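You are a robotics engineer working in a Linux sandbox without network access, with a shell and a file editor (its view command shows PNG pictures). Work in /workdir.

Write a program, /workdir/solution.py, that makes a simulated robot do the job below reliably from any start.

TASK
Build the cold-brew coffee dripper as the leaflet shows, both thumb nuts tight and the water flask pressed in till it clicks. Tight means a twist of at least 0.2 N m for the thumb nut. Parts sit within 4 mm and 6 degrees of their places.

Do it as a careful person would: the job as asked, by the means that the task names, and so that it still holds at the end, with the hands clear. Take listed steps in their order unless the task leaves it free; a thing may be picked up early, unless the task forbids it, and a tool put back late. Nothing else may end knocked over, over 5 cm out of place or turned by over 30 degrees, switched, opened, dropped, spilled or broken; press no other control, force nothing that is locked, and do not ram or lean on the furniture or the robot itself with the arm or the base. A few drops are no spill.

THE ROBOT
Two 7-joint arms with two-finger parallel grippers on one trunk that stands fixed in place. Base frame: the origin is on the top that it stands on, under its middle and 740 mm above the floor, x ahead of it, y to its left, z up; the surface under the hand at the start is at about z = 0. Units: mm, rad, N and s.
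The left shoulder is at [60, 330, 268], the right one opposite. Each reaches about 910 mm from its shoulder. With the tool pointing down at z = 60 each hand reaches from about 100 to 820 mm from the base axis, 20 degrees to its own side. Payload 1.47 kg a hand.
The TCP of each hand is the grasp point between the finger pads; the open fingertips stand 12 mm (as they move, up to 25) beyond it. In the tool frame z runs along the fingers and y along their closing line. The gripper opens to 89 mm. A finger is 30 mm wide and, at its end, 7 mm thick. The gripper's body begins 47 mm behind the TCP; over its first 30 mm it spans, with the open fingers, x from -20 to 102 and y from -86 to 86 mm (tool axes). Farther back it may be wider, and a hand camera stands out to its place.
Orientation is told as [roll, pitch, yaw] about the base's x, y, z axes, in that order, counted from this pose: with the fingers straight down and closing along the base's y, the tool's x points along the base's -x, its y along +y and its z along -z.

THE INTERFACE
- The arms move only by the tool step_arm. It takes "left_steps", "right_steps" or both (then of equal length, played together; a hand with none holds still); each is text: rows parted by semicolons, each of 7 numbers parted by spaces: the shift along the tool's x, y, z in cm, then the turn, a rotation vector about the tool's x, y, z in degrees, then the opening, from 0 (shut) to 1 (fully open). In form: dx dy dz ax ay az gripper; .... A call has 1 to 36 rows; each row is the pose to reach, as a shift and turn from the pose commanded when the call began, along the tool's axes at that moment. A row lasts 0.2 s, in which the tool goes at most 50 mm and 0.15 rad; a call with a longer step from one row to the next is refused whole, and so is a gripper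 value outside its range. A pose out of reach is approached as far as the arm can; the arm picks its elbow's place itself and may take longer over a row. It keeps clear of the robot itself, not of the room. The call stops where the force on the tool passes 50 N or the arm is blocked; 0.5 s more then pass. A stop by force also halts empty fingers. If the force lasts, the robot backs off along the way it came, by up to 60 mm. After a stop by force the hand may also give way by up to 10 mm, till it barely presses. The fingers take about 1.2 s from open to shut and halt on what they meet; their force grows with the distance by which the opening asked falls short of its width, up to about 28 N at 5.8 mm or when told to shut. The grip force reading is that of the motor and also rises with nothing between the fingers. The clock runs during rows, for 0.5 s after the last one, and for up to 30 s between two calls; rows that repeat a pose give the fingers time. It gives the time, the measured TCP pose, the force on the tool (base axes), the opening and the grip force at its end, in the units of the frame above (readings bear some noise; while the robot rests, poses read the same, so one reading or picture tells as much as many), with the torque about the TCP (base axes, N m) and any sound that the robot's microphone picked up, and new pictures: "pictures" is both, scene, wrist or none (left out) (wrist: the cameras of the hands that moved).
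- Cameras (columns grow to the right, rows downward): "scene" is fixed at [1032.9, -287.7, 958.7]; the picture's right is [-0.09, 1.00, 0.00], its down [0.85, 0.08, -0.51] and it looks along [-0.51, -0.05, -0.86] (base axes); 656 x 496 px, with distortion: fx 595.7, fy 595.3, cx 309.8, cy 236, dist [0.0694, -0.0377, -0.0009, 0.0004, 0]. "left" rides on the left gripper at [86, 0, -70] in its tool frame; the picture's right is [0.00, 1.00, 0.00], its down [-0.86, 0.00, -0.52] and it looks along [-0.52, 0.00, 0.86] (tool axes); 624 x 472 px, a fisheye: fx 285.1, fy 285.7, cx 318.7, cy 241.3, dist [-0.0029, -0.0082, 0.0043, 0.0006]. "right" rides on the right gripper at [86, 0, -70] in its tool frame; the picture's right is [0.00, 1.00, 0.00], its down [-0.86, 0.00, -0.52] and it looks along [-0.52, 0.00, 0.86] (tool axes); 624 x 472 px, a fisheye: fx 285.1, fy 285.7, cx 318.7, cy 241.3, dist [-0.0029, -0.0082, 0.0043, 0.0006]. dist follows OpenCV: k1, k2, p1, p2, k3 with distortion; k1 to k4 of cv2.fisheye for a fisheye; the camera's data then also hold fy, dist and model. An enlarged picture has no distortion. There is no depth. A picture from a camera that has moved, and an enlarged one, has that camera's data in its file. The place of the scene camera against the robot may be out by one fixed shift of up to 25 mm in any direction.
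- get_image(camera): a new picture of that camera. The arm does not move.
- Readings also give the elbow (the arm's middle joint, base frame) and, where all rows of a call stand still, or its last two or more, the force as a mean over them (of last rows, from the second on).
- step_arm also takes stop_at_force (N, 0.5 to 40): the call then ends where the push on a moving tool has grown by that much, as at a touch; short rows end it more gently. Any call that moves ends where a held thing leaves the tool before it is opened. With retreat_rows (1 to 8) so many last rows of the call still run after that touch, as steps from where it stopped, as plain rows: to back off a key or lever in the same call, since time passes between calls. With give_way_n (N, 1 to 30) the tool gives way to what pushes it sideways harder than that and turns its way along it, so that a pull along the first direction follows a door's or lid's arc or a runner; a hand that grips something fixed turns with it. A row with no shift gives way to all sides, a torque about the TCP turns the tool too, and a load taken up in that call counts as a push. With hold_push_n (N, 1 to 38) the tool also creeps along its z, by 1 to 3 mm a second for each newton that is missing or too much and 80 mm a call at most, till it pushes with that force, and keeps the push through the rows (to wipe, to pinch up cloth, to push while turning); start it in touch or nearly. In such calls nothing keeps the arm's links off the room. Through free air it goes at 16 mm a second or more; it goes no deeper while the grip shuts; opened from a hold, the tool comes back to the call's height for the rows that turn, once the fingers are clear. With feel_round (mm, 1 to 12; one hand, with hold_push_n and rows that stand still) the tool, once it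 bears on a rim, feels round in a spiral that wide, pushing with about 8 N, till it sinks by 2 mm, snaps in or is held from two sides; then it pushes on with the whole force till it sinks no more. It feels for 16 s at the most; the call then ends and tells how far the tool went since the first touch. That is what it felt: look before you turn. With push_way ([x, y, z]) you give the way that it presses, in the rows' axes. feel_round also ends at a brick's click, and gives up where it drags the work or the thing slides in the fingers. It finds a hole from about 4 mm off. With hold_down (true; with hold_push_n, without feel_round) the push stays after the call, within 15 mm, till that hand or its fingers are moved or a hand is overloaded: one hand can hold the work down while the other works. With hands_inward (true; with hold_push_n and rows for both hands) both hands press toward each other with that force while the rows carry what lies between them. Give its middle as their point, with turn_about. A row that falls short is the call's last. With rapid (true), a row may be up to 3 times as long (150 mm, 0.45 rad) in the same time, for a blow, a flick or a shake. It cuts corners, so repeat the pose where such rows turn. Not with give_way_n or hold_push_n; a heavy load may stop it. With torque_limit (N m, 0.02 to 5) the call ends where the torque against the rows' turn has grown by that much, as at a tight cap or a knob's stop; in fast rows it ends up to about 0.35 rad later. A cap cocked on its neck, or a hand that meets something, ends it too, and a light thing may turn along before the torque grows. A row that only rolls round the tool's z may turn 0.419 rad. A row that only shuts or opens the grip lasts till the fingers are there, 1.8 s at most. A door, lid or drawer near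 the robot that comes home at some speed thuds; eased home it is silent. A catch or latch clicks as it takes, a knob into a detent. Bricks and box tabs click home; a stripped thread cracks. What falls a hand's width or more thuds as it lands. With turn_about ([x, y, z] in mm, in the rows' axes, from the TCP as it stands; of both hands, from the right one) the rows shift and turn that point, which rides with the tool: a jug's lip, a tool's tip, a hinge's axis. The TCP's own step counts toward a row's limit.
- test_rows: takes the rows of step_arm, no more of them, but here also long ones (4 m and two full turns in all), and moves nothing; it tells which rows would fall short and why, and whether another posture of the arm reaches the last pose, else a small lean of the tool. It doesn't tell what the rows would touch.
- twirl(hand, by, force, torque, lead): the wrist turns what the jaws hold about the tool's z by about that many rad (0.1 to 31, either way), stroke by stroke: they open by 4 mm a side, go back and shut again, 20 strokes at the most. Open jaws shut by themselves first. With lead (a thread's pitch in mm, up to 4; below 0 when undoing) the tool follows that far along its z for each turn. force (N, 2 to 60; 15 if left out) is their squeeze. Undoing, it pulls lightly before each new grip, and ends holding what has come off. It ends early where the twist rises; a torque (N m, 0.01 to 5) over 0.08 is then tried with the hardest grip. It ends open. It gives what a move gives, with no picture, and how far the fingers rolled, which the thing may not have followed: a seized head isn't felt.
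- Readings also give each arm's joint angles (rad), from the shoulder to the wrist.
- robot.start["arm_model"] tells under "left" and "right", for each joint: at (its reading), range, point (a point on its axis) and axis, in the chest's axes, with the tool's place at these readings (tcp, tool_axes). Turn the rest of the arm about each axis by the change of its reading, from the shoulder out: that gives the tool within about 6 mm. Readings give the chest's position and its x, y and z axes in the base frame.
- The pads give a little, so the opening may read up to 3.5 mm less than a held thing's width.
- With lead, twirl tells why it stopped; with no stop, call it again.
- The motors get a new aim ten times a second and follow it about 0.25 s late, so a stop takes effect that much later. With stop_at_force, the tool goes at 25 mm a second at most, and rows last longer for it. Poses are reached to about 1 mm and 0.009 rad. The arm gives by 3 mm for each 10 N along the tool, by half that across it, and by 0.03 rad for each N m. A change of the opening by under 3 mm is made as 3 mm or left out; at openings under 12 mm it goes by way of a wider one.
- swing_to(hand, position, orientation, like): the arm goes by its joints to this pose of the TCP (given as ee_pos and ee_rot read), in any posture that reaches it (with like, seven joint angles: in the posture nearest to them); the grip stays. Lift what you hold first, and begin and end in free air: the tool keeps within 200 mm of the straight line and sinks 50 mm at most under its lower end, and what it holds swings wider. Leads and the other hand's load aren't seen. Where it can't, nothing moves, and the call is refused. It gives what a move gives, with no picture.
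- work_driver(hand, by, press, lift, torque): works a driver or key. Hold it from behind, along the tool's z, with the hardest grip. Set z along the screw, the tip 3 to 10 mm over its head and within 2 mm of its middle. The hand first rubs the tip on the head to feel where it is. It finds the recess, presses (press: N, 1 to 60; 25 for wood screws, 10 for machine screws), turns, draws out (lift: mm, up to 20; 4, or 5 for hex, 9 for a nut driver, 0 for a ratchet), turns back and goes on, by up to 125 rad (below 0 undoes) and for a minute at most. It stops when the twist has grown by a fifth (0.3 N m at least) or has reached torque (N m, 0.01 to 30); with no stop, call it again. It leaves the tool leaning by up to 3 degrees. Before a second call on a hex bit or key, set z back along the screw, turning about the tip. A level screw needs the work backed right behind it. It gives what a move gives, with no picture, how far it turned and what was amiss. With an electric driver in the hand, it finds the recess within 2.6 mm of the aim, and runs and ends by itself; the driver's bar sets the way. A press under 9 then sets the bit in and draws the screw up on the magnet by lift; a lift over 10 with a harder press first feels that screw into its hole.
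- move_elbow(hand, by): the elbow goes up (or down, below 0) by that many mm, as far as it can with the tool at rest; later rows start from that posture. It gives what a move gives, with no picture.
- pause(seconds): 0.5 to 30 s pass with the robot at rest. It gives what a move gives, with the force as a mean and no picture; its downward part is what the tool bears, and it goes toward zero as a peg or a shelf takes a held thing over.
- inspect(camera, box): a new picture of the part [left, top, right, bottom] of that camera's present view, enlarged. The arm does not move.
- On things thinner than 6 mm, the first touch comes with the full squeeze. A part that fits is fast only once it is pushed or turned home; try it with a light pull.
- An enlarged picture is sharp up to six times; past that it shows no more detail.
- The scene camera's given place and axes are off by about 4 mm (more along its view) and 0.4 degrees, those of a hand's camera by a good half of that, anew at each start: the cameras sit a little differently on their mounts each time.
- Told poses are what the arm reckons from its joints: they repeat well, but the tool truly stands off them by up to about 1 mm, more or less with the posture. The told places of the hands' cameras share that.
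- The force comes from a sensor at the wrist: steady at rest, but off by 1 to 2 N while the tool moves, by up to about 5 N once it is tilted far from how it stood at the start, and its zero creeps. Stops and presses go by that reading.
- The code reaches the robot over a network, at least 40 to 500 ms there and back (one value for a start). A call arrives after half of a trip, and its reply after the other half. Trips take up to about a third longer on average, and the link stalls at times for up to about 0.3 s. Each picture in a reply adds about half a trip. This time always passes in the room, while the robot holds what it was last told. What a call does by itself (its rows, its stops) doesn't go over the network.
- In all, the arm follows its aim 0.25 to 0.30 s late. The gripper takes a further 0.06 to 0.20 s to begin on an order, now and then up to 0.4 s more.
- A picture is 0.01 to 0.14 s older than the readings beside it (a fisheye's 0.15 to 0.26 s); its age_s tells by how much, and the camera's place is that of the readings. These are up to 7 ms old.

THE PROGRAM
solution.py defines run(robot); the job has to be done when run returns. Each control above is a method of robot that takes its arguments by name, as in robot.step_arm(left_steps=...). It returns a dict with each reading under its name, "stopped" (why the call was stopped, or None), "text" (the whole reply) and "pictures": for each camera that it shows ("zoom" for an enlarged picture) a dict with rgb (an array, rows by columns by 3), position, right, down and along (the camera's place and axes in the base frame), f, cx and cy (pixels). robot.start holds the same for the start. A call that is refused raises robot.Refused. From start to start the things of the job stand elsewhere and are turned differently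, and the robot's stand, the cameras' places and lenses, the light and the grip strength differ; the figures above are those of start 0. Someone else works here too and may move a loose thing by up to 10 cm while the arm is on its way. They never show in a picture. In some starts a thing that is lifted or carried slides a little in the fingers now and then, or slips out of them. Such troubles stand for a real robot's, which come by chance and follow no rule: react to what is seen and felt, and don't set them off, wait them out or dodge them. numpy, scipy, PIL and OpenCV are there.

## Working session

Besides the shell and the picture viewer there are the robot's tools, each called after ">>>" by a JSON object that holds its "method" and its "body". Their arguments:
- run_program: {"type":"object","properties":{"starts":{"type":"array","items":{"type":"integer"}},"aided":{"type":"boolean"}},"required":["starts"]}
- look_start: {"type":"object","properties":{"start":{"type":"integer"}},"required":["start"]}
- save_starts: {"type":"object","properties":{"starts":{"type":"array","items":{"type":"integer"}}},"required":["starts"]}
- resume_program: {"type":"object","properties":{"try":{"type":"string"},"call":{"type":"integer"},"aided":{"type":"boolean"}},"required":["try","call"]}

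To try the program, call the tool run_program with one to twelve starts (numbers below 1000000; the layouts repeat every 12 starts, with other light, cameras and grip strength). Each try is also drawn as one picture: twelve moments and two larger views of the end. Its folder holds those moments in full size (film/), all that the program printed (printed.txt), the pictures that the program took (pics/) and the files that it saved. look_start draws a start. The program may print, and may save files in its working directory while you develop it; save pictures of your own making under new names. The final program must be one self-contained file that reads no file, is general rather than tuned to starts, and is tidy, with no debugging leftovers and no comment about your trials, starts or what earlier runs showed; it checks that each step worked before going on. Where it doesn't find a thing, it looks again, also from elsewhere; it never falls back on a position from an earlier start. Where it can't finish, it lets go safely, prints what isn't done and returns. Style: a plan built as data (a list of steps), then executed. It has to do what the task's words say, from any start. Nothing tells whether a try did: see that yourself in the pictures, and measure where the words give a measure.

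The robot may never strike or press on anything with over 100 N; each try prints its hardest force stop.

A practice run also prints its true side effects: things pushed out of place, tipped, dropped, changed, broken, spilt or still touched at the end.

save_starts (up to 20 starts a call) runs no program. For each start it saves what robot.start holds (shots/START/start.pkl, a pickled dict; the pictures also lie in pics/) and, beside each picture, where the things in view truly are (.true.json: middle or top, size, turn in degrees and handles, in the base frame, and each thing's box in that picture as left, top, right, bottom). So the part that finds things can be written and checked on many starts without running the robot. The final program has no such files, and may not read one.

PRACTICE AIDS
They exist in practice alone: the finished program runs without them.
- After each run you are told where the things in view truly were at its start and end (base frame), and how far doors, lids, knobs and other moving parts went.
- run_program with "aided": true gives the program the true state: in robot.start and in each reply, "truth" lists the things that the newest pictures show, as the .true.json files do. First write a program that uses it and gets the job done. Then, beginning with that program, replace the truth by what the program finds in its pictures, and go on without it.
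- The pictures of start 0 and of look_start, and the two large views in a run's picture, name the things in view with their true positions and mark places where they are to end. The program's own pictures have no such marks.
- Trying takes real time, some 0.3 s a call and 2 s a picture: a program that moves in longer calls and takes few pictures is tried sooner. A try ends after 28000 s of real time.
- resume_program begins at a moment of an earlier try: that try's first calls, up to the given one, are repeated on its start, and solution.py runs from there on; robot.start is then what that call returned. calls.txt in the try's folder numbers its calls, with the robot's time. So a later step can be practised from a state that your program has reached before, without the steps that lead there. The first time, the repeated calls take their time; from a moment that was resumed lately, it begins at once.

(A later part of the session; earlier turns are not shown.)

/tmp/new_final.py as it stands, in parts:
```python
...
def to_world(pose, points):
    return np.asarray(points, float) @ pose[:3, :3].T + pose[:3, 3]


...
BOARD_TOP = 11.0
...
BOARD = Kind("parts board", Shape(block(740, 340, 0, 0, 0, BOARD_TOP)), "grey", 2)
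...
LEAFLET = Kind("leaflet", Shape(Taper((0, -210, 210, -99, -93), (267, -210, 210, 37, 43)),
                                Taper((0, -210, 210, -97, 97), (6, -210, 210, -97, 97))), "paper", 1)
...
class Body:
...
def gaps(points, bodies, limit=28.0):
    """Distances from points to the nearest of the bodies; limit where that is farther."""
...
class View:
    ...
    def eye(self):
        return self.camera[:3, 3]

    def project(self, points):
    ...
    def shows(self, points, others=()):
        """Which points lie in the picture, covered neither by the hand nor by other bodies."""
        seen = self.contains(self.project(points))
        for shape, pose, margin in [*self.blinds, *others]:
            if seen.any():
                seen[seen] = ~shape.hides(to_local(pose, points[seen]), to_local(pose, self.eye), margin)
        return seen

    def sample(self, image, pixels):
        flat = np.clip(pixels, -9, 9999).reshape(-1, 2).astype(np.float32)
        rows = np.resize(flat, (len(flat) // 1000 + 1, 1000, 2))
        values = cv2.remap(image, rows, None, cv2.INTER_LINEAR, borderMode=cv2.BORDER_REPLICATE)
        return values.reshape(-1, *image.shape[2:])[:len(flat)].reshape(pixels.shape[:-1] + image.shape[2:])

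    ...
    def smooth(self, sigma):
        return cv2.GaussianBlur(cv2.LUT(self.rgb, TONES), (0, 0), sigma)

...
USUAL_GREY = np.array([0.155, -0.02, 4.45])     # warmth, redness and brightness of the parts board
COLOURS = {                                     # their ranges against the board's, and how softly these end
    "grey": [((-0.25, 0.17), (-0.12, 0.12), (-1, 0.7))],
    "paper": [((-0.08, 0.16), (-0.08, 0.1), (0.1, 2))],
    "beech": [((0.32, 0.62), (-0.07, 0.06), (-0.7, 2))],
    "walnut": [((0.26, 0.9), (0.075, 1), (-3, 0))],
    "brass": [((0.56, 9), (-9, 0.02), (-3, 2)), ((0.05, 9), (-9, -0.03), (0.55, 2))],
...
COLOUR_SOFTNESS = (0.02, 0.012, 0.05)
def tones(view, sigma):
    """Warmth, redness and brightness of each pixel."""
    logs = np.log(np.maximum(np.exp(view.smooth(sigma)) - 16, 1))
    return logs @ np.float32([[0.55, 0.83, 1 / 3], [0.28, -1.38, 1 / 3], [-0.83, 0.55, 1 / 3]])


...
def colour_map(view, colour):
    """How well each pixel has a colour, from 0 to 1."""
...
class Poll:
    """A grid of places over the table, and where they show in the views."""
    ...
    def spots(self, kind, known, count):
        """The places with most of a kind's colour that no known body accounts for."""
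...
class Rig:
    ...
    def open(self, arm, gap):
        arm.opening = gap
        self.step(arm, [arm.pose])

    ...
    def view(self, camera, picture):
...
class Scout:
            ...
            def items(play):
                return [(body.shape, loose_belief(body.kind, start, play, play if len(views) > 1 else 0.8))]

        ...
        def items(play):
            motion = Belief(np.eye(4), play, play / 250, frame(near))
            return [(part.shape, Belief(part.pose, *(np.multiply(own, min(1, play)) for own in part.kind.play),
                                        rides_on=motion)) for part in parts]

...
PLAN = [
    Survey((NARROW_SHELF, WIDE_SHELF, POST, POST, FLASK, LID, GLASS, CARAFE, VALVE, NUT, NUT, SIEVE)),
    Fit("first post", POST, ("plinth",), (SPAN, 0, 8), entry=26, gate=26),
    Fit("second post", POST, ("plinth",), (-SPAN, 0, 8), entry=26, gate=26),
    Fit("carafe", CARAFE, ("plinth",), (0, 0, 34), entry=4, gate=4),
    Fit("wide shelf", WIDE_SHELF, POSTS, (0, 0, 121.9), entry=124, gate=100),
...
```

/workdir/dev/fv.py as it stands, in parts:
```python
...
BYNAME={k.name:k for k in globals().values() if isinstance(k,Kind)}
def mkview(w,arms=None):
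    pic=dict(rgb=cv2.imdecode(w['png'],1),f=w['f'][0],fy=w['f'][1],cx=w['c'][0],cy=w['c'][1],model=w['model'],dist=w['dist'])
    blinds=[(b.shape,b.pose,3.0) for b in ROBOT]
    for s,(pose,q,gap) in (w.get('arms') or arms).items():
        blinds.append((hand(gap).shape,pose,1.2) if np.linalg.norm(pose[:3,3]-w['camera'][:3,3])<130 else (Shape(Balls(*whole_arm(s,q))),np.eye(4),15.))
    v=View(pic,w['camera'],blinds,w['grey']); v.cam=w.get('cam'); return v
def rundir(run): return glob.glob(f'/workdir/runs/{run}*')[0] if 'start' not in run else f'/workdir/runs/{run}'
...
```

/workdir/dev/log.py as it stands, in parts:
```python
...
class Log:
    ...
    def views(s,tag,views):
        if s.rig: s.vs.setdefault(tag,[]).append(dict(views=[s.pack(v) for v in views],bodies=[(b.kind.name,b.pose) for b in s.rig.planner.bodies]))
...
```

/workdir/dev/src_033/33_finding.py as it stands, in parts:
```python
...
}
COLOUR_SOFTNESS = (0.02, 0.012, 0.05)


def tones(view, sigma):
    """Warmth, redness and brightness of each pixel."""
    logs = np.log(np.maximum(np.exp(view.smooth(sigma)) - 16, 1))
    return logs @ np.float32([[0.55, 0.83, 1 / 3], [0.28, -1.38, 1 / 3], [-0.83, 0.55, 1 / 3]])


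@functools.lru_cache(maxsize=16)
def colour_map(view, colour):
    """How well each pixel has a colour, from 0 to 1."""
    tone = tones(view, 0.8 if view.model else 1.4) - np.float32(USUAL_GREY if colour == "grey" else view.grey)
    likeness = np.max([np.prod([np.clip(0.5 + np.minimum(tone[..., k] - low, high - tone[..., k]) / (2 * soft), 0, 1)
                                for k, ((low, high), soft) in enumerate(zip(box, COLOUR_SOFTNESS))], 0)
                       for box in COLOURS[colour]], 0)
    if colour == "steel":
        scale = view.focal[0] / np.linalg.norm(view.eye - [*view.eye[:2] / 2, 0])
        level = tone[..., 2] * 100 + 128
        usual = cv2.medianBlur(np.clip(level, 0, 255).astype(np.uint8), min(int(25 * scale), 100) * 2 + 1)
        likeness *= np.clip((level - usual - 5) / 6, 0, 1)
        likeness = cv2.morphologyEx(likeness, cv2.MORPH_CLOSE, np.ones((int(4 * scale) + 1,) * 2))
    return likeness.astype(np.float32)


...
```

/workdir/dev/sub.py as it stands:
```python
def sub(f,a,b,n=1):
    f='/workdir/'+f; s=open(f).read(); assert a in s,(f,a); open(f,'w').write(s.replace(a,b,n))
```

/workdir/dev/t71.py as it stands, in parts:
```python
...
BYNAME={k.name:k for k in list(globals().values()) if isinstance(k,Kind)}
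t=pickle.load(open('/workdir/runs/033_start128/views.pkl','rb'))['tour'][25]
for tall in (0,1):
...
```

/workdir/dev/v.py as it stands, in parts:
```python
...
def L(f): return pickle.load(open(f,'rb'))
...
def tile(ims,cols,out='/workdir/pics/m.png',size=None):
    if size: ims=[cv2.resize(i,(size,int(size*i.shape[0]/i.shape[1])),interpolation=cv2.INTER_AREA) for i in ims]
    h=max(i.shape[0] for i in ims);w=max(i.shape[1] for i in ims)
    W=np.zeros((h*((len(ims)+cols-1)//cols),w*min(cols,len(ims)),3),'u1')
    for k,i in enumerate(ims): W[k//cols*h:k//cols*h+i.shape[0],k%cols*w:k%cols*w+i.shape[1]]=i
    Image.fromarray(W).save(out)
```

```bash
cd /workdir/dev && cat sv.py | head -30; cat > t76.py <<'E'
from fv import *
run=sys.argv[1]; colour=sys.argv[2]
V=L(rundir(run)+'/views.pkl')
print({k:[len(e['views']) for e in v] for k,v in V.items()})
e=V['tour'][0]; vs=[mkview(w) for w in e['views']]
print('grey',vs[0].grey)
# tone along the true posts
for v in vs:
    out=[]
    for c in ((438,-184),(484,-138)):
        pts=np.array([[c[0]+t*.707,c[1]-t*.707,33] for t in np.linspace(-85,85,25)])
        ok=v.shows(pts)
        if ok.sum()>8:
            t=v.sample(tones(v,.8),v.project(pts[ok]))-v.grey; out.append(np.median(t,0).round(3))
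    print(v.eye.round(),out)
ims=[]
for v in [vs[i] for i in (1,2,5,10)]:
    ims+= [v.rgb, np.repeat((colour_map(v,colour)*255).astype('u1')[...,None],3,2)]
tile(ims,4,size=400)
E
python3 t76.py 043_start165 beech
```

```text
from v import *
def load(run):
    out=[]
    for e in L(f'/workdir/runs/{run}/survey.pkl'):
        pic=dict(rgb=cv2.imdecode(e['png'],1),f=e['f'][0],fy=e['f'][1],cx=e['c'][0],cy=e['c'][1],model=e['model'],dist=e['dist'])
        blinds=[(b.shape,b.pose,3.0) for b in ROBOT]
        for s,(pose,q,gap) in e['arms'].items():
            blinds.append((hand(gap).shape,pose,1.2) if s==e['cam'] else (Shape(Balls(*whole_arm(s,q))),np.eye(4),15.))
        if e['cam']!='scene': e['camera'][:3,3]=to_world(e['arms'][e['cam']][0],(85.65,0,-70.3))
        v=View(pic,e['camera'],blinds,USUAL_GREY); v.tag=e['tag']; v.cam=e['cam']; out.append(v)
    return out
import json,time
RUNS={int(r.split('start')[1])%12:r.split('/')[-1] for r in glob.glob('/workdir/runs/009_*')+glob.glob('/workdir/runs/010_*')}
KINDS={'stepped post':POST,'small carafe':CARAFE,'wide shelf':WIDE_SHELF,'narrow shelf':NARROW_SHELF,'grounds glass':GLASS,'drip sieve':SIEVE,'drip valve':VALVE,'flask lid':LID,'thumb nut':NUT,'water flask':FLASK,'dripper plinth':PLINTH,'dripper leaflet':LEAFLET,'dripper parts board':BOARD}
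BYNAME={k.name:k for k in [*KINDS.values(),FIXTURES]}
BP=frame((396,-226,0),spin(2,np.radians(135)))
def truth(s):
    out=[]
    for c in ('scene','left','right'):
        for t in json.load(open(f'/workdir/shots/{s}/pics/000_{c}.true.json'))['things']:
            if t['name'] in KINDS and not any(o['centre']==t['centre'] for o in out): out.append(t)
    return out
def calibrated(s):
    V=load(RUNS[s]); P=frame((354,-269,11),BP[:3,:3]); info={}
    for cam in ('right','left'):
        vs=[v for v in V if v.tag=='cal' and v.cam==cam]
        cor=Belief(np.eye(4),3,.007); b=Belief(P,(5,5,5),(.003,.003,.05)) if cam=='right' else Belief(P,1,.003)
        a=fit([(PLINTH.shape,b)],vs,(),(7,5,3,2,1.2,.8,.6),[.3]*len(vs),cor)
        info[cam]=(a,b.pose,cor.departure)
        if cam=='right': P=b.pose
{'over': [4, 4, 4], 'tour': [12, 24, 36, 12, 24, 36, 12, 24, 36]}
grey [ 0.168 -0.051  4.989]
[ 598. -418.  334.] [array([ 0.328, -0.102,  0.299], dtype=float32), array([ 0.332, -0.117,  0.303], dtype=float32)]
[ 464. -284.  334.] [array([ 0.329, -0.133,  0.313], dtype=float32), array([ 0.312, -0.143,  0.326], dtype=float32)]
[ 354. -162.  334.] [array([ 0.379, -0.04 ,  0.242], dtype=float32), array([ 0.376, -0.036,  0.243], dtype=float32)]
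[181.  10. 335.] [array([ 0.333, -0.105,  0.295], dtype=float32)]
[ 665. -348.  281.] [array([ 0.396, -0.019,  0.22 ], dtype=float32)]
[ 530. -214.  282.] [array([ 0.336, -0.15 ,  0.31 ], dtype=float32)]
[396. -79. 282.] [array([ 0.37 , -0.063,  0.256], dtype=float32)]
[262.  55. 282.] [array([ 0.346, -0.065,  0.269], dtype=float32)]
[ 459. -557.  282.] [array([ 0.303, -0.06 ,  0.29 ], dtype=float32), array([ 0.271, -0.046,  0.304], dtype=float32)]
[ 324. -423.  283.] [array([ 0.333, -0.045,  0.273], dtype=float32), array([ 0.298, -0.03 ,  0.275], dtype=float32)]
[ 190. -289.  282.] [array([ 0.348, -0.041,  0.254], dtype=float32), array([ 0.327, -0.024,  0.256], dtype=float32)]
[  55. -154.  282.] [array([ 0.316, -0.051,  0.285], dtype=float32), array([ 0.313, -0.049,  0.275], dtype=float32)]
```

```bash
cd /workdir/dev && grep -n "def tile" -A10 v.py; sed -n 1,8p v.py
```

```text
15:def tile(ims,cols,out='/workdir/pics/m.png',size=None):
16-    if size: ims=[cv2.resize(i,(size,int(size*i.shape[0]/i.shape[1])),interpolation=cv2.INTER_AREA) for i in ims]
17-    h=max(i.shape[0] for i in ims);w=max(i.shape[1] for i in ims)
18-    W=np.zeros((h*((len(ims)+cols-1)//cols),w*min(cols,len(ims)),3),'u1')
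19-    for k,i in enumerate(ims): W[k//cols*h:k//cols*h+i.shape[0],k%cols*w:k%cols*w+i.shape[1]]=i
20-    Image.fromarray(W).save(out)
import sys,glob,pickle
from PIL import Image, ImageDraw
exec(''.join(open(f).read() for f in sorted(glob.glob('/workdir/src/*.py'))))
np.set_printoptions(precision=3,suppress=True,linewidth=160)
def L(f): return pickle.load(open(f,'rb'))
def told(p): return frame(p['position'],Rotation.from_matrix(np.array([p['right'],p['down'],p['along']]).T).as_matrix())
def draw(view,bodies,spacing=1.5,scale=1,gain=1.3,others=()):
    im=np.clip(view.rgb*gain,0,255).astype('u1')
```

```bash
ls -t /tmp/*.png | head -3
```

```text
/tmp/m143.png
```

View /workdir/pics/m.png

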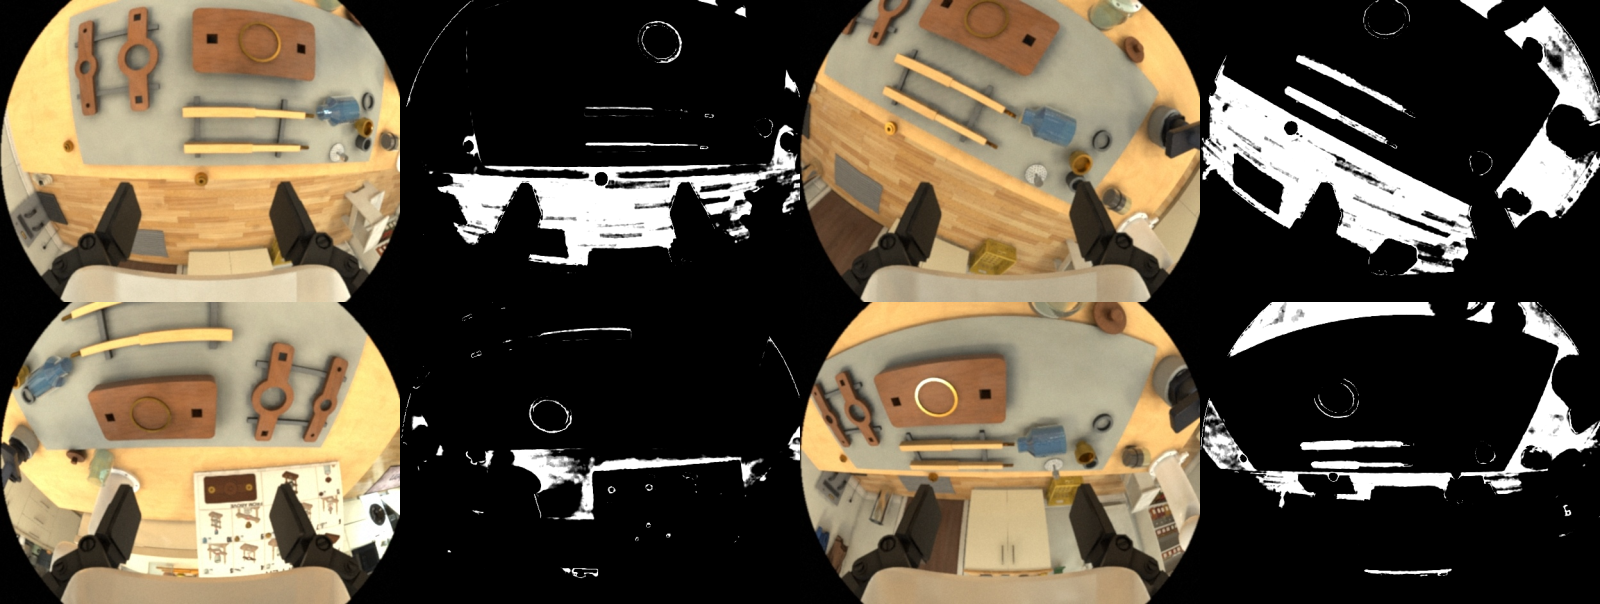

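```bash
cd /workdir/dev && grep -n "^TONES" ../src/*.py; cat > t77.py <<'E'
from fv import *
import os,multiprocessing as mp
cv2.setNumThreads(1)
def job(d):
    V=L(d+'/views.pkl')
    if 'tour' not in V: return None
    vs=[mkview(w) for w in V['tour'][0]['views']]
    px=[]
    for v in vs:
        for c in ((438,-184),(484,-138)):
            pts=np.array([[c[0]+t*.707,c[1]-t*.707,33] for t in np.linspace(-85,85,25)]); pts=pts[v.shows(pts)]
            px+=list(v.sample(v.rgb,v.project(pts))) if len(pts) else []
    px=np.array(px); return d.split('/')[-1],vs[0].grey[2],np.mean(px[:,0]>=250),np.percentile(px[:,0],[50,90])
R=[r for r in mp.Pool(2).map(job,[os.path.dirname(f) for f in sorted(glob.glob('/workdir/runs/*/views.pkl'))]) if r]
R.sort(key=lambda r:-r[2]); print(len(R))
for r in R[:14]: print(r[0],'board brightness %.2f  share of post pixels with red >= 250: %.2f'%r[1:3],r[3])
print('brightness range',np.percentile([r[1] for r in R],[0,10,50,90,100]))
E
python3 t77.py
```

```text
../src/30_vision.py:3:TONES = np.log(np.arange(256, dtype=np.float32) + 20)
109
043_start165 board brightness 4.99  share of post pixels with red >= 250: 0.99 [254. 255.]
017_start30 board brightness 4.79  share of post pixels with red >= 250: 0.11 [225. 251.]
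015_start0 board brightness 4.40  share of post pixels with red >= 250: 0.00 [156. 164.]
015_start9 board brightness 4.62  share of post pixels with red >= 250: 0.00 [186. 197.]
017_start24 board brightness 4.47  share of post pixels with red >= 250: 0.00 [175.  188.2]
017_start25 board brightness 4.60  share of post pixels with red >= 250: 0.00 [184. 201.]
017_start33 board brightness 4.62  share of post pixels with red >= 250: 0.00 [186.  215.7]
021_start28 board brightness 4.65  share of post pixels with red >= 250: 0.00 [196. 208.]
021_start31 board brightness 4.70  share of post pixels with red >= 250: 0.00 [214. 227.]
021_start36 board brightness 4.61  share of post pixels with red >= 250: 0.00 [189. 198.]
021_start38 board brightness 4.46  share of post pixels with red >= 250: 0.00 [168. 176.]
021_start39 board brightness 4.52  share of post pixels with red >= 250: 0.00 [177. 187.]
021_start42 board brightness 4.49  share of post pixels with red >= 250: 0.00 [174. 186.]
021_start45 board brightness 4.76  share of post pixels with red >= 250: 0.00 [215. 227.]
brightness range [4.403 4.468 4.569 4.7   4.989]
```

```bash
cd /workdir/dev && cat > t78.py <<'E'
"""t78.py gain [every]: rank of the true spot of each kind in the first tour of logged runs"""
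from fv import *
import os,multiprocessing as mp
cv2.setNumThreads(1)
KINDS_=PLAN[0].kinds
dirs=[os.path.dirname(f) for f in sorted(glob.glob('/workdir/runs/*/views.pkl')) if f.split('/')[-2]>='021']
lay=lambda d:int(d.split('start')[1])%12
if not os.path.exists('/tmp/refparts.pkl'):
    ref={}
    for d in dirs[::-1]:
        if lay(d) in ref or 'Not done' in open(d+'/printed.txt').read() or 'find the parts' in open(d+'/printed.txt').read(): continue
        F=L(d+'/fits.pkl'); k=max(i for i,e in enumerate(F[:60]) if e['tag']=='examine' and all(f['tag'] in('examine','calibrate') for f in F[:i]))
        ref[lay(d)]=[(n,p) for n,p in F[k+1]['bodies'] if BYNAME[n].grip]
    pickle.dump(ref,open('/tmp/refparts.pkl','wb'))
REF=L('/tmp/refparts.pkl')
def exposed(ws,bodies,level):
    vs=[mkview(w) for w in ws]
    if level:
        gain=np.exp(level-vs[0].grey[2])
        vs=[]
        for w in ws:
            v=mkview(w); v.rgb=np.clip(v.rgb*gain,0,255).astype('u1'); vs.append(v)
        grid=list(itertools.product(range(-360,361,15),range(-160,161,15),[BOARD_TOP])); pts=to_world(next(b for b in bodies if b.kind is BOARD).pose,grid)
        g=np.median(np.vstack([v.sample(tones(v,.8),v.project(pts[v.shows(pts)])) for v in vs]),0)
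        for v in vs: v.grey=g
    return vs
def setup(d,level,tour=0):
    V=L(d+'/views.pkl')
    if 'tour' not in V: return None
    e=V['tour'][tour]; known=[Body(BYNAME[n],p) for n,p in e['bodies'] if not BYNAME[n].grip]
    return exposed(e['views'],known,level),known,[Body(BYNAME[n],p) for n,p in REF[lay(d)]]
def job(a):
    d,level=a; s=setup(d,level)
    if not s: return None
    vs,known,parts=s
    poll=Poll(vs,next(b for b in known if b.kind is BOARD).pose,(560,380),[b for b in known if b.kind is LEAFLET]); ranks=[]
    for kind in KINDS_:
        cands=[b for b in parts if b.kind is kind]; hit=(-1,cands[0])
        for i,spot in enumerate(poll.spots(kind,known,5)):
            b=min(cands,key=lambda b:gaps(spot[None],[b])[0])
            if gaps(spot[None],[b])[0]<15: hit=(i,b);break
        ranks.append(hit[0]); parts.remove(hit[1]); known.append(hit[1])
    return d.split('/')[-1],ranks
if __name__=='__main__':
    print([len(v) for v in REF.values()],[k.name[:6] for k in KINDS_])
    for level in map(float,sys.argv[1].split(',')):
        ds=dirs[::-1][::int(sys.argv[2])]+[d for d in dirs if d.endswith('165')]*(int(sys.argv[2])>1)
        R=[r for r in mp.Pool(2).map(job,[(d,level) for d in ds]) if r]; A=np.array([r[1] for r in R])
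        print('level',level,'n',len(R),'missed',(A<0).sum(0),'late',(A>1).sum(0),'165:',[r[1] for r in R if r[0].endswith('165')][:1],flush=True)
E
time timeout 560 python3 t78.py 0,5.0,5.15,4.1 5
```

```text
[12, 12, 12, 12, 12, 12, 12, 12, 12, 12, 12, 12] ['narrow', 'wide s', 'post', 'post', 'flask', 'lid', 'ground', 'carafe', 'valve', 'thumb ', 'thumb ', 'sieve']
level 0.0 n 22 missed [ 0  0  1  1 16  0  0 22  0  0  0  0] late [0 0 0 0 0 0 0 0 0 0 0 6] 165: [[1, 1, -1, -1, -1, 0, 0, -1, 0, 0, 0, 0]]
level 5.0 n 22 missed [ 0  0 15 20 18  0  0 22  0  0  0  0] late [0 0 3 1 0 0 0 0 0 0 0 5] 165: [[1, 1, -1, -1, -1, 0, 0, -1, 0, 0, 0, 0]]
level 5.15 n 22 missed [ 0  0 19 22 17  0  0 21  0  0  0  0] late [0 0 3 0 0 0 0 0 0 0 0 3] 165: [[1, 1, -1, -1, -1, 0, 0, -1, 0, 0, 0, 0]]
level 4.1 n 22 missed [ 0  0  1  1 18  0  0 22  0  0  0  0] late [0 0 0 0 0 0 1 0 0 0 0 6] 165: [[1, 1, -1, -1, -1, 0, 0, -1, 0, 0, 0, 0]]
real	1m43.352s
user	3m2.470s
sys	0m5.714s
```

```bash
cd /workdir/dev && cp -r ../src src_043 && python3 - <<'E'
s=open('t78.py').read()
s=s.replace("def job(a):","def dist(spot,b): return min(gaps(spot[None],[b])[0],np.linalg.norm(spot-b.middle)-12)\ndef job(a):")
s=s.replace("key=lambda b:gaps(spot[None],[b])[0])","key=lambda b:dist(spot,b))").replace("if gaps(spot[None],[b])[0]<15","if dist(spot,b)<15")
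open('t78.py','w').write(s)
E
grep -l "^def colour_map" ../src/*; python3 - <<'E'
from sub import *
import glob
f=[f for f in glob.glob('../src/*.py') if '\ndef colour_map' in open(f).read()][0][3:]
sub(f,'''    """How well each pixel has a colour, from 0 to 1."""
    tone = tones(view, 0.8 if view.model else 1.4) - np.float32(USUAL_GREY if colour == "grey" else view.grey)
    likeness = np.max([np.prod([np.clip(0.5 + np.minimum(tone[..., k] - low, high - tone[..., k]) / (2 * soft), 0, 1)
                                for k, ((low, high), soft) in enumerate(zip(box, COLOUR_SOFTNESS))], 0)
                       for box in COLOURS[colour]], 0)
''','''    """How well each pixel has a colour, from 0 to 1; an overexposed one may be redder than it shows."""
    tone = tones(view, 0.8 if view.model else 1.4) - np.float32(USUAL_GREY if colour == "grey" else view.grey)
    lost_red = (view.rgb[..., :1] > 245) * np.maximum(0, -tone[..., 1:2]) * TONE_AXES[0] / TONE_AXES[0, 1]
    likeness = np.max([np.prod([np.clip(0.5 + np.minimum(seen[..., k] - low, high - seen[..., k]) / (2 * soft), 0, 1)
                                for k, ((low, high), soft) in enumerate(zip(box, COLOUR_SOFTNESS))], 0)
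                       for box in COLOURS[colour] for seen in (tone, tone + lost_red)], 0)
''')
sub(f,'''    logs = np.log(np.maximum(np.exp(view.smooth(sigma)) - 16, 1))
    return logs @ np.float32([[0.55, 0.83, 1 / 3], [0.28, -1.38, 1 / 3], [-0.83, 0.55, 1 / 3]])
''','''    return np.log(np.maximum(np.exp(view.smooth(sigma)) - 16, 1)) @ TONE_AXES
''')
sub(f,'''COLOUR_SOFTNESS = (0.02, 0.012, 0.05)
''','''COLOUR_SOFTNESS = (0.02, 0.012, 0.05)
TONE_AXES = np.float32([[0.55, 0.83, 1 / 3], [0.28, -1.38, 1 / 3], [-0.83, 0.55, 1 / 3]])     # of red, green and blue
''')
E
time timeout 560 python3 t78.py 0,4.9,5.0,5.15,4.1 5
```

```text
../src/33_finding.py
[12, 12, 12, 12, 12, 12, 12, 12, 12, 12, 12, 12] ['narrow', 'wide s', 'post', 'post', 'flask', 'lid', 'ground', 'carafe', 'valve', 'thumb ', 'thumb ', 'sieve']
level 0.0 n 22 missed [0 0 0 0 0 0 0 0 0 0 0 0] late [0 0 0 0 0 0 0 0 0 0 0 6] 165: [[1, 1, 0, 0, 0, 0, 0, 0, 0, 0, 0, 0]]
level 4.9 n 22 missed [0 0 1 1 0 0 0 0 0 0 0 0] late [0 0 0 1 0 0 0 0 0 0 0 6] 165: [[1, 1, -1, -1, 0, 0, 0, 0, 0, 0, 0, 0]]
level 5.0 n 22 missed [0 0 0 0 0 0 0 1 0 0 0 0] late [0 0 0 1 0 0 0 0 0 0 0 5] 165: [[1, 1, 0, 0, 0, 0, 0, 0, 0, 0, 0, 0]]
level 5.15 n 22 missed [0 0 0 2 0 0 0 0 0 0 0 0] late [0 0 1 4 0 0 0 3 0 0 0 1] 165: [[1, 1, 0, 0, 0, 0, 0, 2, 0, 0, 0, 0]]
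level 4.1 n 22 missed [0 0 1 1 0 0 0 0 0 0 0 0] late [0 0 0 0 0 0 1 0 0 0 0 6] 165: [[1, 1, -1, -1, 0, 0, 0, 0, 0, 0, 0, 0]]
real	2m47.614s
user	4m44.649s
sys	0m23.336s
```

```bash
cd /workdir; ls; wc -l src/*; cat src/33_finding.py
```

```text
build.sh
dev
final.sh
lg
pics
runs
shots
solution.py
src
start0
tt.py
    15 src/00_head.py
   318 src/10_geometry.py
   124 src/20_parts.py
   216 src/30_vision.py
   254 src/33_finding.py
   174 src/40_arm.py
   453 src/50_planning.py
   202 src/60_rig.py
   355 src/70_scout.py
   491 src/80_work.py
    30 src/90_plan.py
  2632 total
# ---------------------------------------------------------------- finding things

USUAL_GREY = np.array([0.155, -0.02, 4.45])     # warmth, redness and brightness of the parts board
COLOURS = {                                     # their ranges against the board's, and how softly these end
    "grey": [((-0.25, 0.17), (-0.12, 0.12), (-1, 0.7))],
    "paper": [((-0.08, 0.16), (-0.08, 0.1), (0.1, 2))],
    "beech": [((0.32, 0.62), (-0.07, 0.06), (-0.7, 2))],
    "walnut": [((0.26, 0.9), (0.075, 1), (-3, 0))],
    "brass": [((0.56, 9), (-9, 0.02), (-3, 2)), ((0.05, 9), (-9, -0.03), (0.55, 2))],
    "green": [((-0.12, 0.42), (-0.3, -0.04), (-0.6, 0.3))],
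    "blue": [((-9, -0.09), (-1, 0.03), (-1, 0.4)), ((-9, 0.1), (-0.06, -0.015), (-0.8, -0.25))],
    "coffee": [((0.03, 0.4), (0.03, 0.4), (-1.5, -0.5))],
    "steel": [((-0.15, 0.1), (-0.05, 0.08), (0, 2))],
}
COLOUR_SOFTNESS = (0.02, 0.012, 0.05)
TONE_AXES = np.float32([[0.55, 0.83, 1 / 3], [0.28, -1.38, 1 / 3], [-0.83, 0.55, 1 / 3]])     # of red, green and blue


def tones(view, sigma):
    """Warmth, redness and brightness of each pixel."""
    return np.log(np.maximum(np.exp(view.smooth(sigma)) - 16, 1)) @ TONE_AXES


def colour_map(view, colour):
    """How well each pixel has a colour, from 0 to 1; an overexposed one may be redder than it shows."""
    tone = tones(view, 0.8 if view.model else 1.4) - np.float32(USUAL_GREY if colour == "grey" else view.grey)
    lost_red = (view.rgb[..., :1] > 245) * np.maximum(0, -tone[..., 1:2]) * TONE_AXES[0] / TONE_AXES[0, 1]
    likeness = np.max([np.prod([np.clip(0.5 + np.minimum(seen[..., k] - low, high - seen[..., k]) / (2 * soft), 0, 1)
                                for k, ((low, high), soft) in enumerate(zip(box, COLOUR_SOFTNESS))], 0)
                       for box in COLOURS[colour] for seen in (tone, tone + lost_red)], 0)
    if colour == "steel":
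        scale = view.focal[0] / np.linalg.norm(view.eye - [*view.eye[:2] / 2, 0])
        level = tone[..., 2] * 100 + 128
        usual = cv2.medianBlur(np.clip(level, 0, 255).astype(np.uint8), min(int(25 * scale), 100) * 2 + 1)
        likeness *= np.clip((level - usual - 5) / 6, 0, 1)
        likeness = cv2.morphologyEx(likeness, cv2.MORPH_CLOSE, np.ones((int(4 * scale) + 1,) * 2))
    return likeness.astype(np.float32)


def sharpness(view, points):
    """How much a view tells about places: it falls with the size of a pixel there."""
    return 1 / (0.8 + np.linalg.norm(points - view.eye, axis=-1) / view.focal[0]) ** 2


class Poll:
    """A grid of places over the table, and where they show in the views."""

    def __init__(self, views, area, reach, known, step=7.0, heights=(10, 25, 42, 60)):
        self.step, self.heights = step, heights
        lines = [np.arange(-half, half + 1, step) for half in reach]
        self.places = to_world(area, np.stack(np.meshgrid(*lines, heights, indexing="ij"), -1))
        self.ballots = []
        for view in views:
            seen = view.shows(self.places.reshape(-1, 3), as_blinds(known)).reshape(self.places.shape[:-1])
            self.ballots.append((view, view.project(self.places[seen]), seen, sharpness(view, self.places[seen])))

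    def votes(self, colour, alike=()):
        """The weight of the views that show a colour at each place, and of all that show no alike body there."""
        votes, voters = np.zeros((2, *self.places.shape[:-1]))
        for view, pixels, seen, weights in self.ballots:
            weights = weights * (1 - view.sample(view.cover(alike), pixels))
            votes[seen] += weights * view.sample(colour_map(view, colour), pixels)
            voters[seen] += weights
        return votes, voters

    def sheet(self, kind):
        """The merit and the pose of the best match of a thing's big face."""
        corner, along, across = SHEETS[kind]
        votes, voters = self.votes(kind.colour)
        votes = (2 * votes - 0.8 * voters) / (voters + 0.05)
        u, v = np.meshgrid(*(np.arange(-45, side + 45, 7) / side for side in np.linalg.norm([along, across], axis=1)))
        points = corner + u.reshape(-1, 1) * along + v.reshape(-1, 1) * across
        inside = (np.maximum(np.abs(u - 0.5), np.abs(v - 0.5)) < 0.5).ravel()
        weights = np.where(inside, 1 / inside.sum(), -0.6 / (~inside).sum()) * (points[:, 2] > 0)
        levels = np.argmin(np.abs(points[:, 2:] - self.heights), 1)
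        half, best = int((kind.shape.reach + 70) / self.step), (-np.inf, None)
        for axes in spin(2, np.radians(np.arange(0, 360 / kind.folds, 3))):
            cells = np.round(points @ axes[:2].T / self.step).astype(int) + half
            stencil = np.zeros((2 * half + 1, 2 * half + 1, len(self.heights)))
            np.add.at(stencil, (*cells.T, levels), weights)
            merits = sum(cv2.filter2D(votes[..., k], -1, stencil[..., k], borderType=cv2.BORDER_CONSTANT)
                         for k in set(levels))
            if merits.max() > best[0]:
                best = merits.max(), frame(self.places[..., 0, :].reshape(-1, 3)[np.argmax(merits)] * [1, 1, 0], axes)
        return best

    def spots(self, kind, known, count):
        """The places with most of a kind's colour that no known body accounts for."""
        votes, voters = self.votes(kind.colour, [body for body in known if body.kind.colour in (kind.colour, "paper")])
        votes = (votes / (voters + 0.15)) ** 2
        size = np.sort(kind.shape.box[1] - kind.shape.box[0])[1] / self.step
        taken = gaps(self.places, [body for body in known if body.kind.colour != "grey"], 9) < 7
        near, far = (ndimage.gaussian_filter(votes * ~taken, (size * s, size * s, 0)) for s in (0.3, 1.0))
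        votes = near - 0.8 * far
        peaks = votes == ndimage.maximum_filter(votes, (int(size) + 3, int(size) + 3, 7))
        order = np.argsort(-votes[peaks])[:count]
        return [place for place, vote in zip(self.places[peaks][order], votes[peaks][order])
                if vote > 0.12 * votes.max()]


class Patch:
    """The edges, sorted by direction, and the colour that a view shows on a plane that faces it."""

    def __init__(self, view, kind, middle, cell, known):
        along = unit(middle - view.eye)
        self.camera = frame(view.eye, turn_onto(Z, along))
        self.zoom = np.linalg.norm(middle - view.eye) / cell
        self.half = int(kind.shape.reach * 1.25 / cell) + 16
        steps = np.arange(-self.half, self.half + 1) * cell
        plane = middle + steps[:, None, None] * self.camera[:3, 1] + steps[:, None] * self.camera[:3, 0]
        pixels = view.project(plane)
        density = view.focal[0] / self.zoom
        tone = view.sample(view.smooth(max(0.7, round(density) / 2)), pixels)
        front = (view.eye + (plane - view.eye) * (1 - min(kind.shape.reach, 40) / cell / self.zoom)).reshape(-1, 3)
        seen = view.shows(front, as_blinds(known)).reshape(plane.shape[:-1])
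        down, right = np.gradient(tone, axis=(0, 1))
        slopes = np.array([np.linalg.norm(right * np.cos(a) + down * np.sin(a), axis=2)
                           for a in np.arange(8) * np.pi / 8])
        least = 1.2 * EDGE_SLOPE * min(density, 1.3)
        edges = slopes ** 2 / (slopes ** 2 + least ** 2) * (slopes / (slopes.max(0) + 1e-6)) ** 4
        edges = ndimage.gaussian_filter(edges, (0, 0.7, 0.7))
        self.edges = ((edges - 0.8 * ndimage.gaussian_filter(edges, (0, 4, 4))) * seen).ravel()
        self.colour = np.where(seen, view.sample(colour_map(view, kind.colour), pixels), 0.4).ravel()
        core = slice(self.half // 2, -self.half // 2)
        self.weight = sharpness(view, middle) * seen[core, core].mean()

    def cells(self, points):
        p = to_local(self.camera, points)
        return p[:, :2] / np.maximum(p[:, 2:], 1) * self.zoom

    def index(self, cells, limit):
        cells = np.clip(np.round(cells), -limit, limit).astype(int)
        return cells[:, 1] * (2 * self.half + 1) + cells[:, 0]

    def scores(self, kind, pose, shifts):
        """How well a part at pose, moved by each of the shifts, matches."""
        eye = unit(to_local(pose, self.camera[:3, 3]) - kind.shape.centroid)
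        bearing = np.arctan2(eye[1], eye[0])
        if not kind.folds:
            pose, bearing = pose @ frame(axes=spin(2, bearing)), 0
        grain = 0.2 if kind.folds else 0.07
        points, tangents, skin = sketch(kind, round(bearing / grain) * grain, round(np.arcsin(eye[2]) / grain) * grain)
        middle = to_world(pose, kind.shape.centroid)
        moves = self.index(self.cells(middle + shifts), 14)[:, None] + len(self.colour) // 2
        cells = self.cells(to_world(pose, points))
        run = self.cells(to_world(pose, points + tangents)) - cells
        bins = np.round(np.arctan2(run[:, 0], -run[:, 1]) / np.pi * 8).astype(int) % 8
        edges = self.edges[moves + self.index(cells, self.half - 14) + bins * len(self.colour)].mean(1)
        colour = self.colour[moves + self.index(self.cells(to_world(pose, skin)), self.half - 14)].mean(1)
        return self.weight * (edges + 0.3 * colour)


@functools.cache
def sketch(kind, bearing, rise):
    """A few of a kind's edges as seen from one direction, and a few points within it."""
    shape = kind.shape
    points, tangents = shape.edges(shape.centroid + heading(bearing, rise) * (250 + 3 * shape.reach), shape.reach / 20)
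    some = np.linspace(0, len(points) - 1, 100).astype(int)
    skin = shape.skin(shape.reach / 8)
    skin = skin[np.random.default_rng(0).integers(len(skin), size=50)]
    return points[some], tangents[some], skin + 0.1 * (shape.centroid - skin)


@functools.cache
def attitudes(kind):
    """The ways in which a thing may be turned where it lies."""
    if not kind.folds:
        k = np.arange(300)
        return np.array([turn_onto(Z, heading(a, b)) for a, b in zip(k * 2.39996, np.arcsin(1 - k / 149.5))])
    pitches = np.radians([90, 78, 102, 66, 114] if kind is POST else [0])
    yaws = np.radians(np.arange(0, 180 if kind.folds == 2 else 360, 4))
    return np.array([spin(2, yaw) @ spin(1, pitch) for yaw in yaws for pitch in pitches])


def best_views(views, middle, known, count):
    """The sharpest views of a place that see it from unlike sides."""
    views = [view for view in views if view.shows(middle[None] + [0, 0, 15], as_blinds(known))[0]]
    merits = np.array([sharpness(view, middle) for view in views])
    chosen = []
    while len(chosen) < min(count, len(views)):
        chosen.append(views[np.argmax(merits)])
        merits *= [min(1, angle_between(view.eye - middle, chosen[-1].eye - middle) / 0.7) for view in views]
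    return chosen


def guesses(kind, views, middle, known, count):
    """The unlike poses near a place at which a kind matches the views best."""
    step, turns = max(2.5, kind.shape.reach / 25), attitudes(kind)
    steps = np.arange(-4, 5) * step
    shifts = np.array(list(itertools.product(steps, steps, steps[1:-1] if kind.grip else [0])))
    for _ in range(5):
        patches = [Patch(view, kind, middle, step / 2, known) for view in views]
        poses = [frame(middle - axes @ kind.shape.centroid, axes) for axes in turns]
        scores = np.array([sum(patch.scores(kind, pose, shifts) for patch in patches) for pose in poses])
        shift = shifts[np.argmax(scores.max(0))]
        if np.abs(shift).max() < 3.5 * step:
            break
        middle = middle + shift
    merits, found = scores.max(1), []
    for _ in range(count):
        best = np.argmax(merits)
        found.append(shifted(poses[best], shifts[np.argmax(scores[best])]))
        axis = 0 if kind.folds in (1, 2) else 2
        merits[angle_between(turns[:, :, axis], turns[best, :, axis]) < 0.45] = -np.inf
    return found


def colour_share(kind, pose, views, known):
    """How much of a part has its colour in the views."""
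    skin = to_world(pose, sketch(kind, 0, 0)[2])
    samples = [view.sample(colour_map(view, kind.colour), view.project(skin[view.shows(skin, as_blinds(known))]))
               for view in views]
    return np.concatenate([[0], *samples]).mean()


def look_alikes(kind, pose):
    """Poses with much the same outline: a post that is slid along itself, a round part that is turned end for end."""
    if kind is POST:
        return [pose @ frame(Z * slide) for slide in range(-105, 106, 15) if slide]
    pivots = [] if kind.folds else [np.mean(kind.grip[:2]), kind.shape.middle[2]]
    return [pose @ frame(2 * pivot * Z, spin(0, np.pi)) for pivot in pivots]


def unrest(kind, pose, known):
    """What speaks against a pose at which a part floats, or sinks into something."""
    gap = gaps(to_world(pose, kind.shape.skin(kind.shape.reach / 8)), known).min()
    return 0.04 * max(0, abs(gap) - 1.5) + 0.08 * max(0, -3 - gap)


def recognise(kind, views, middle, known):
    """The merit and the pose of the best match of a kind near a place."""
    standing = [body for body in known if body.kind not in (BOARD, TABLE)]
    if not kind.grip:
        middle = np.array([*middle[:2], kind.shape.centroid[2] + BOARD_TOP])
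    views, size = best_views(views, middle, standing, 4), max(1, kind.shape.reach / 60)

    def refined(pose):
        belief = Belief(pose, (10, 10, 10 if kind.grip else 1), (0.2 if kind.grip else 0.003,) * 2 + (0.2,),
                        frame(kind.shape.middle))
        agreement = fit([(kind.shape, belief)], views, as_blinds(standing), (4 * size, 2.5 * size, 1.5 * size, 1.5))
        return (agreement + 0.4 * colour_share(kind, belief.pose, views, standing)
                - (unrest(kind, belief.pose, known) if kind.grip else 0), belief.pose)

    if not views:
        return 0.0, None
    best = max(map(refined, guesses(kind, views, middle, standing, 1 if kind.folds else 3)), key=merit_of)
    return max([best, *map(refined, look_alikes(kind, best[1]))], key=merit_of)


def merit_of(find):
    return find[0]
```

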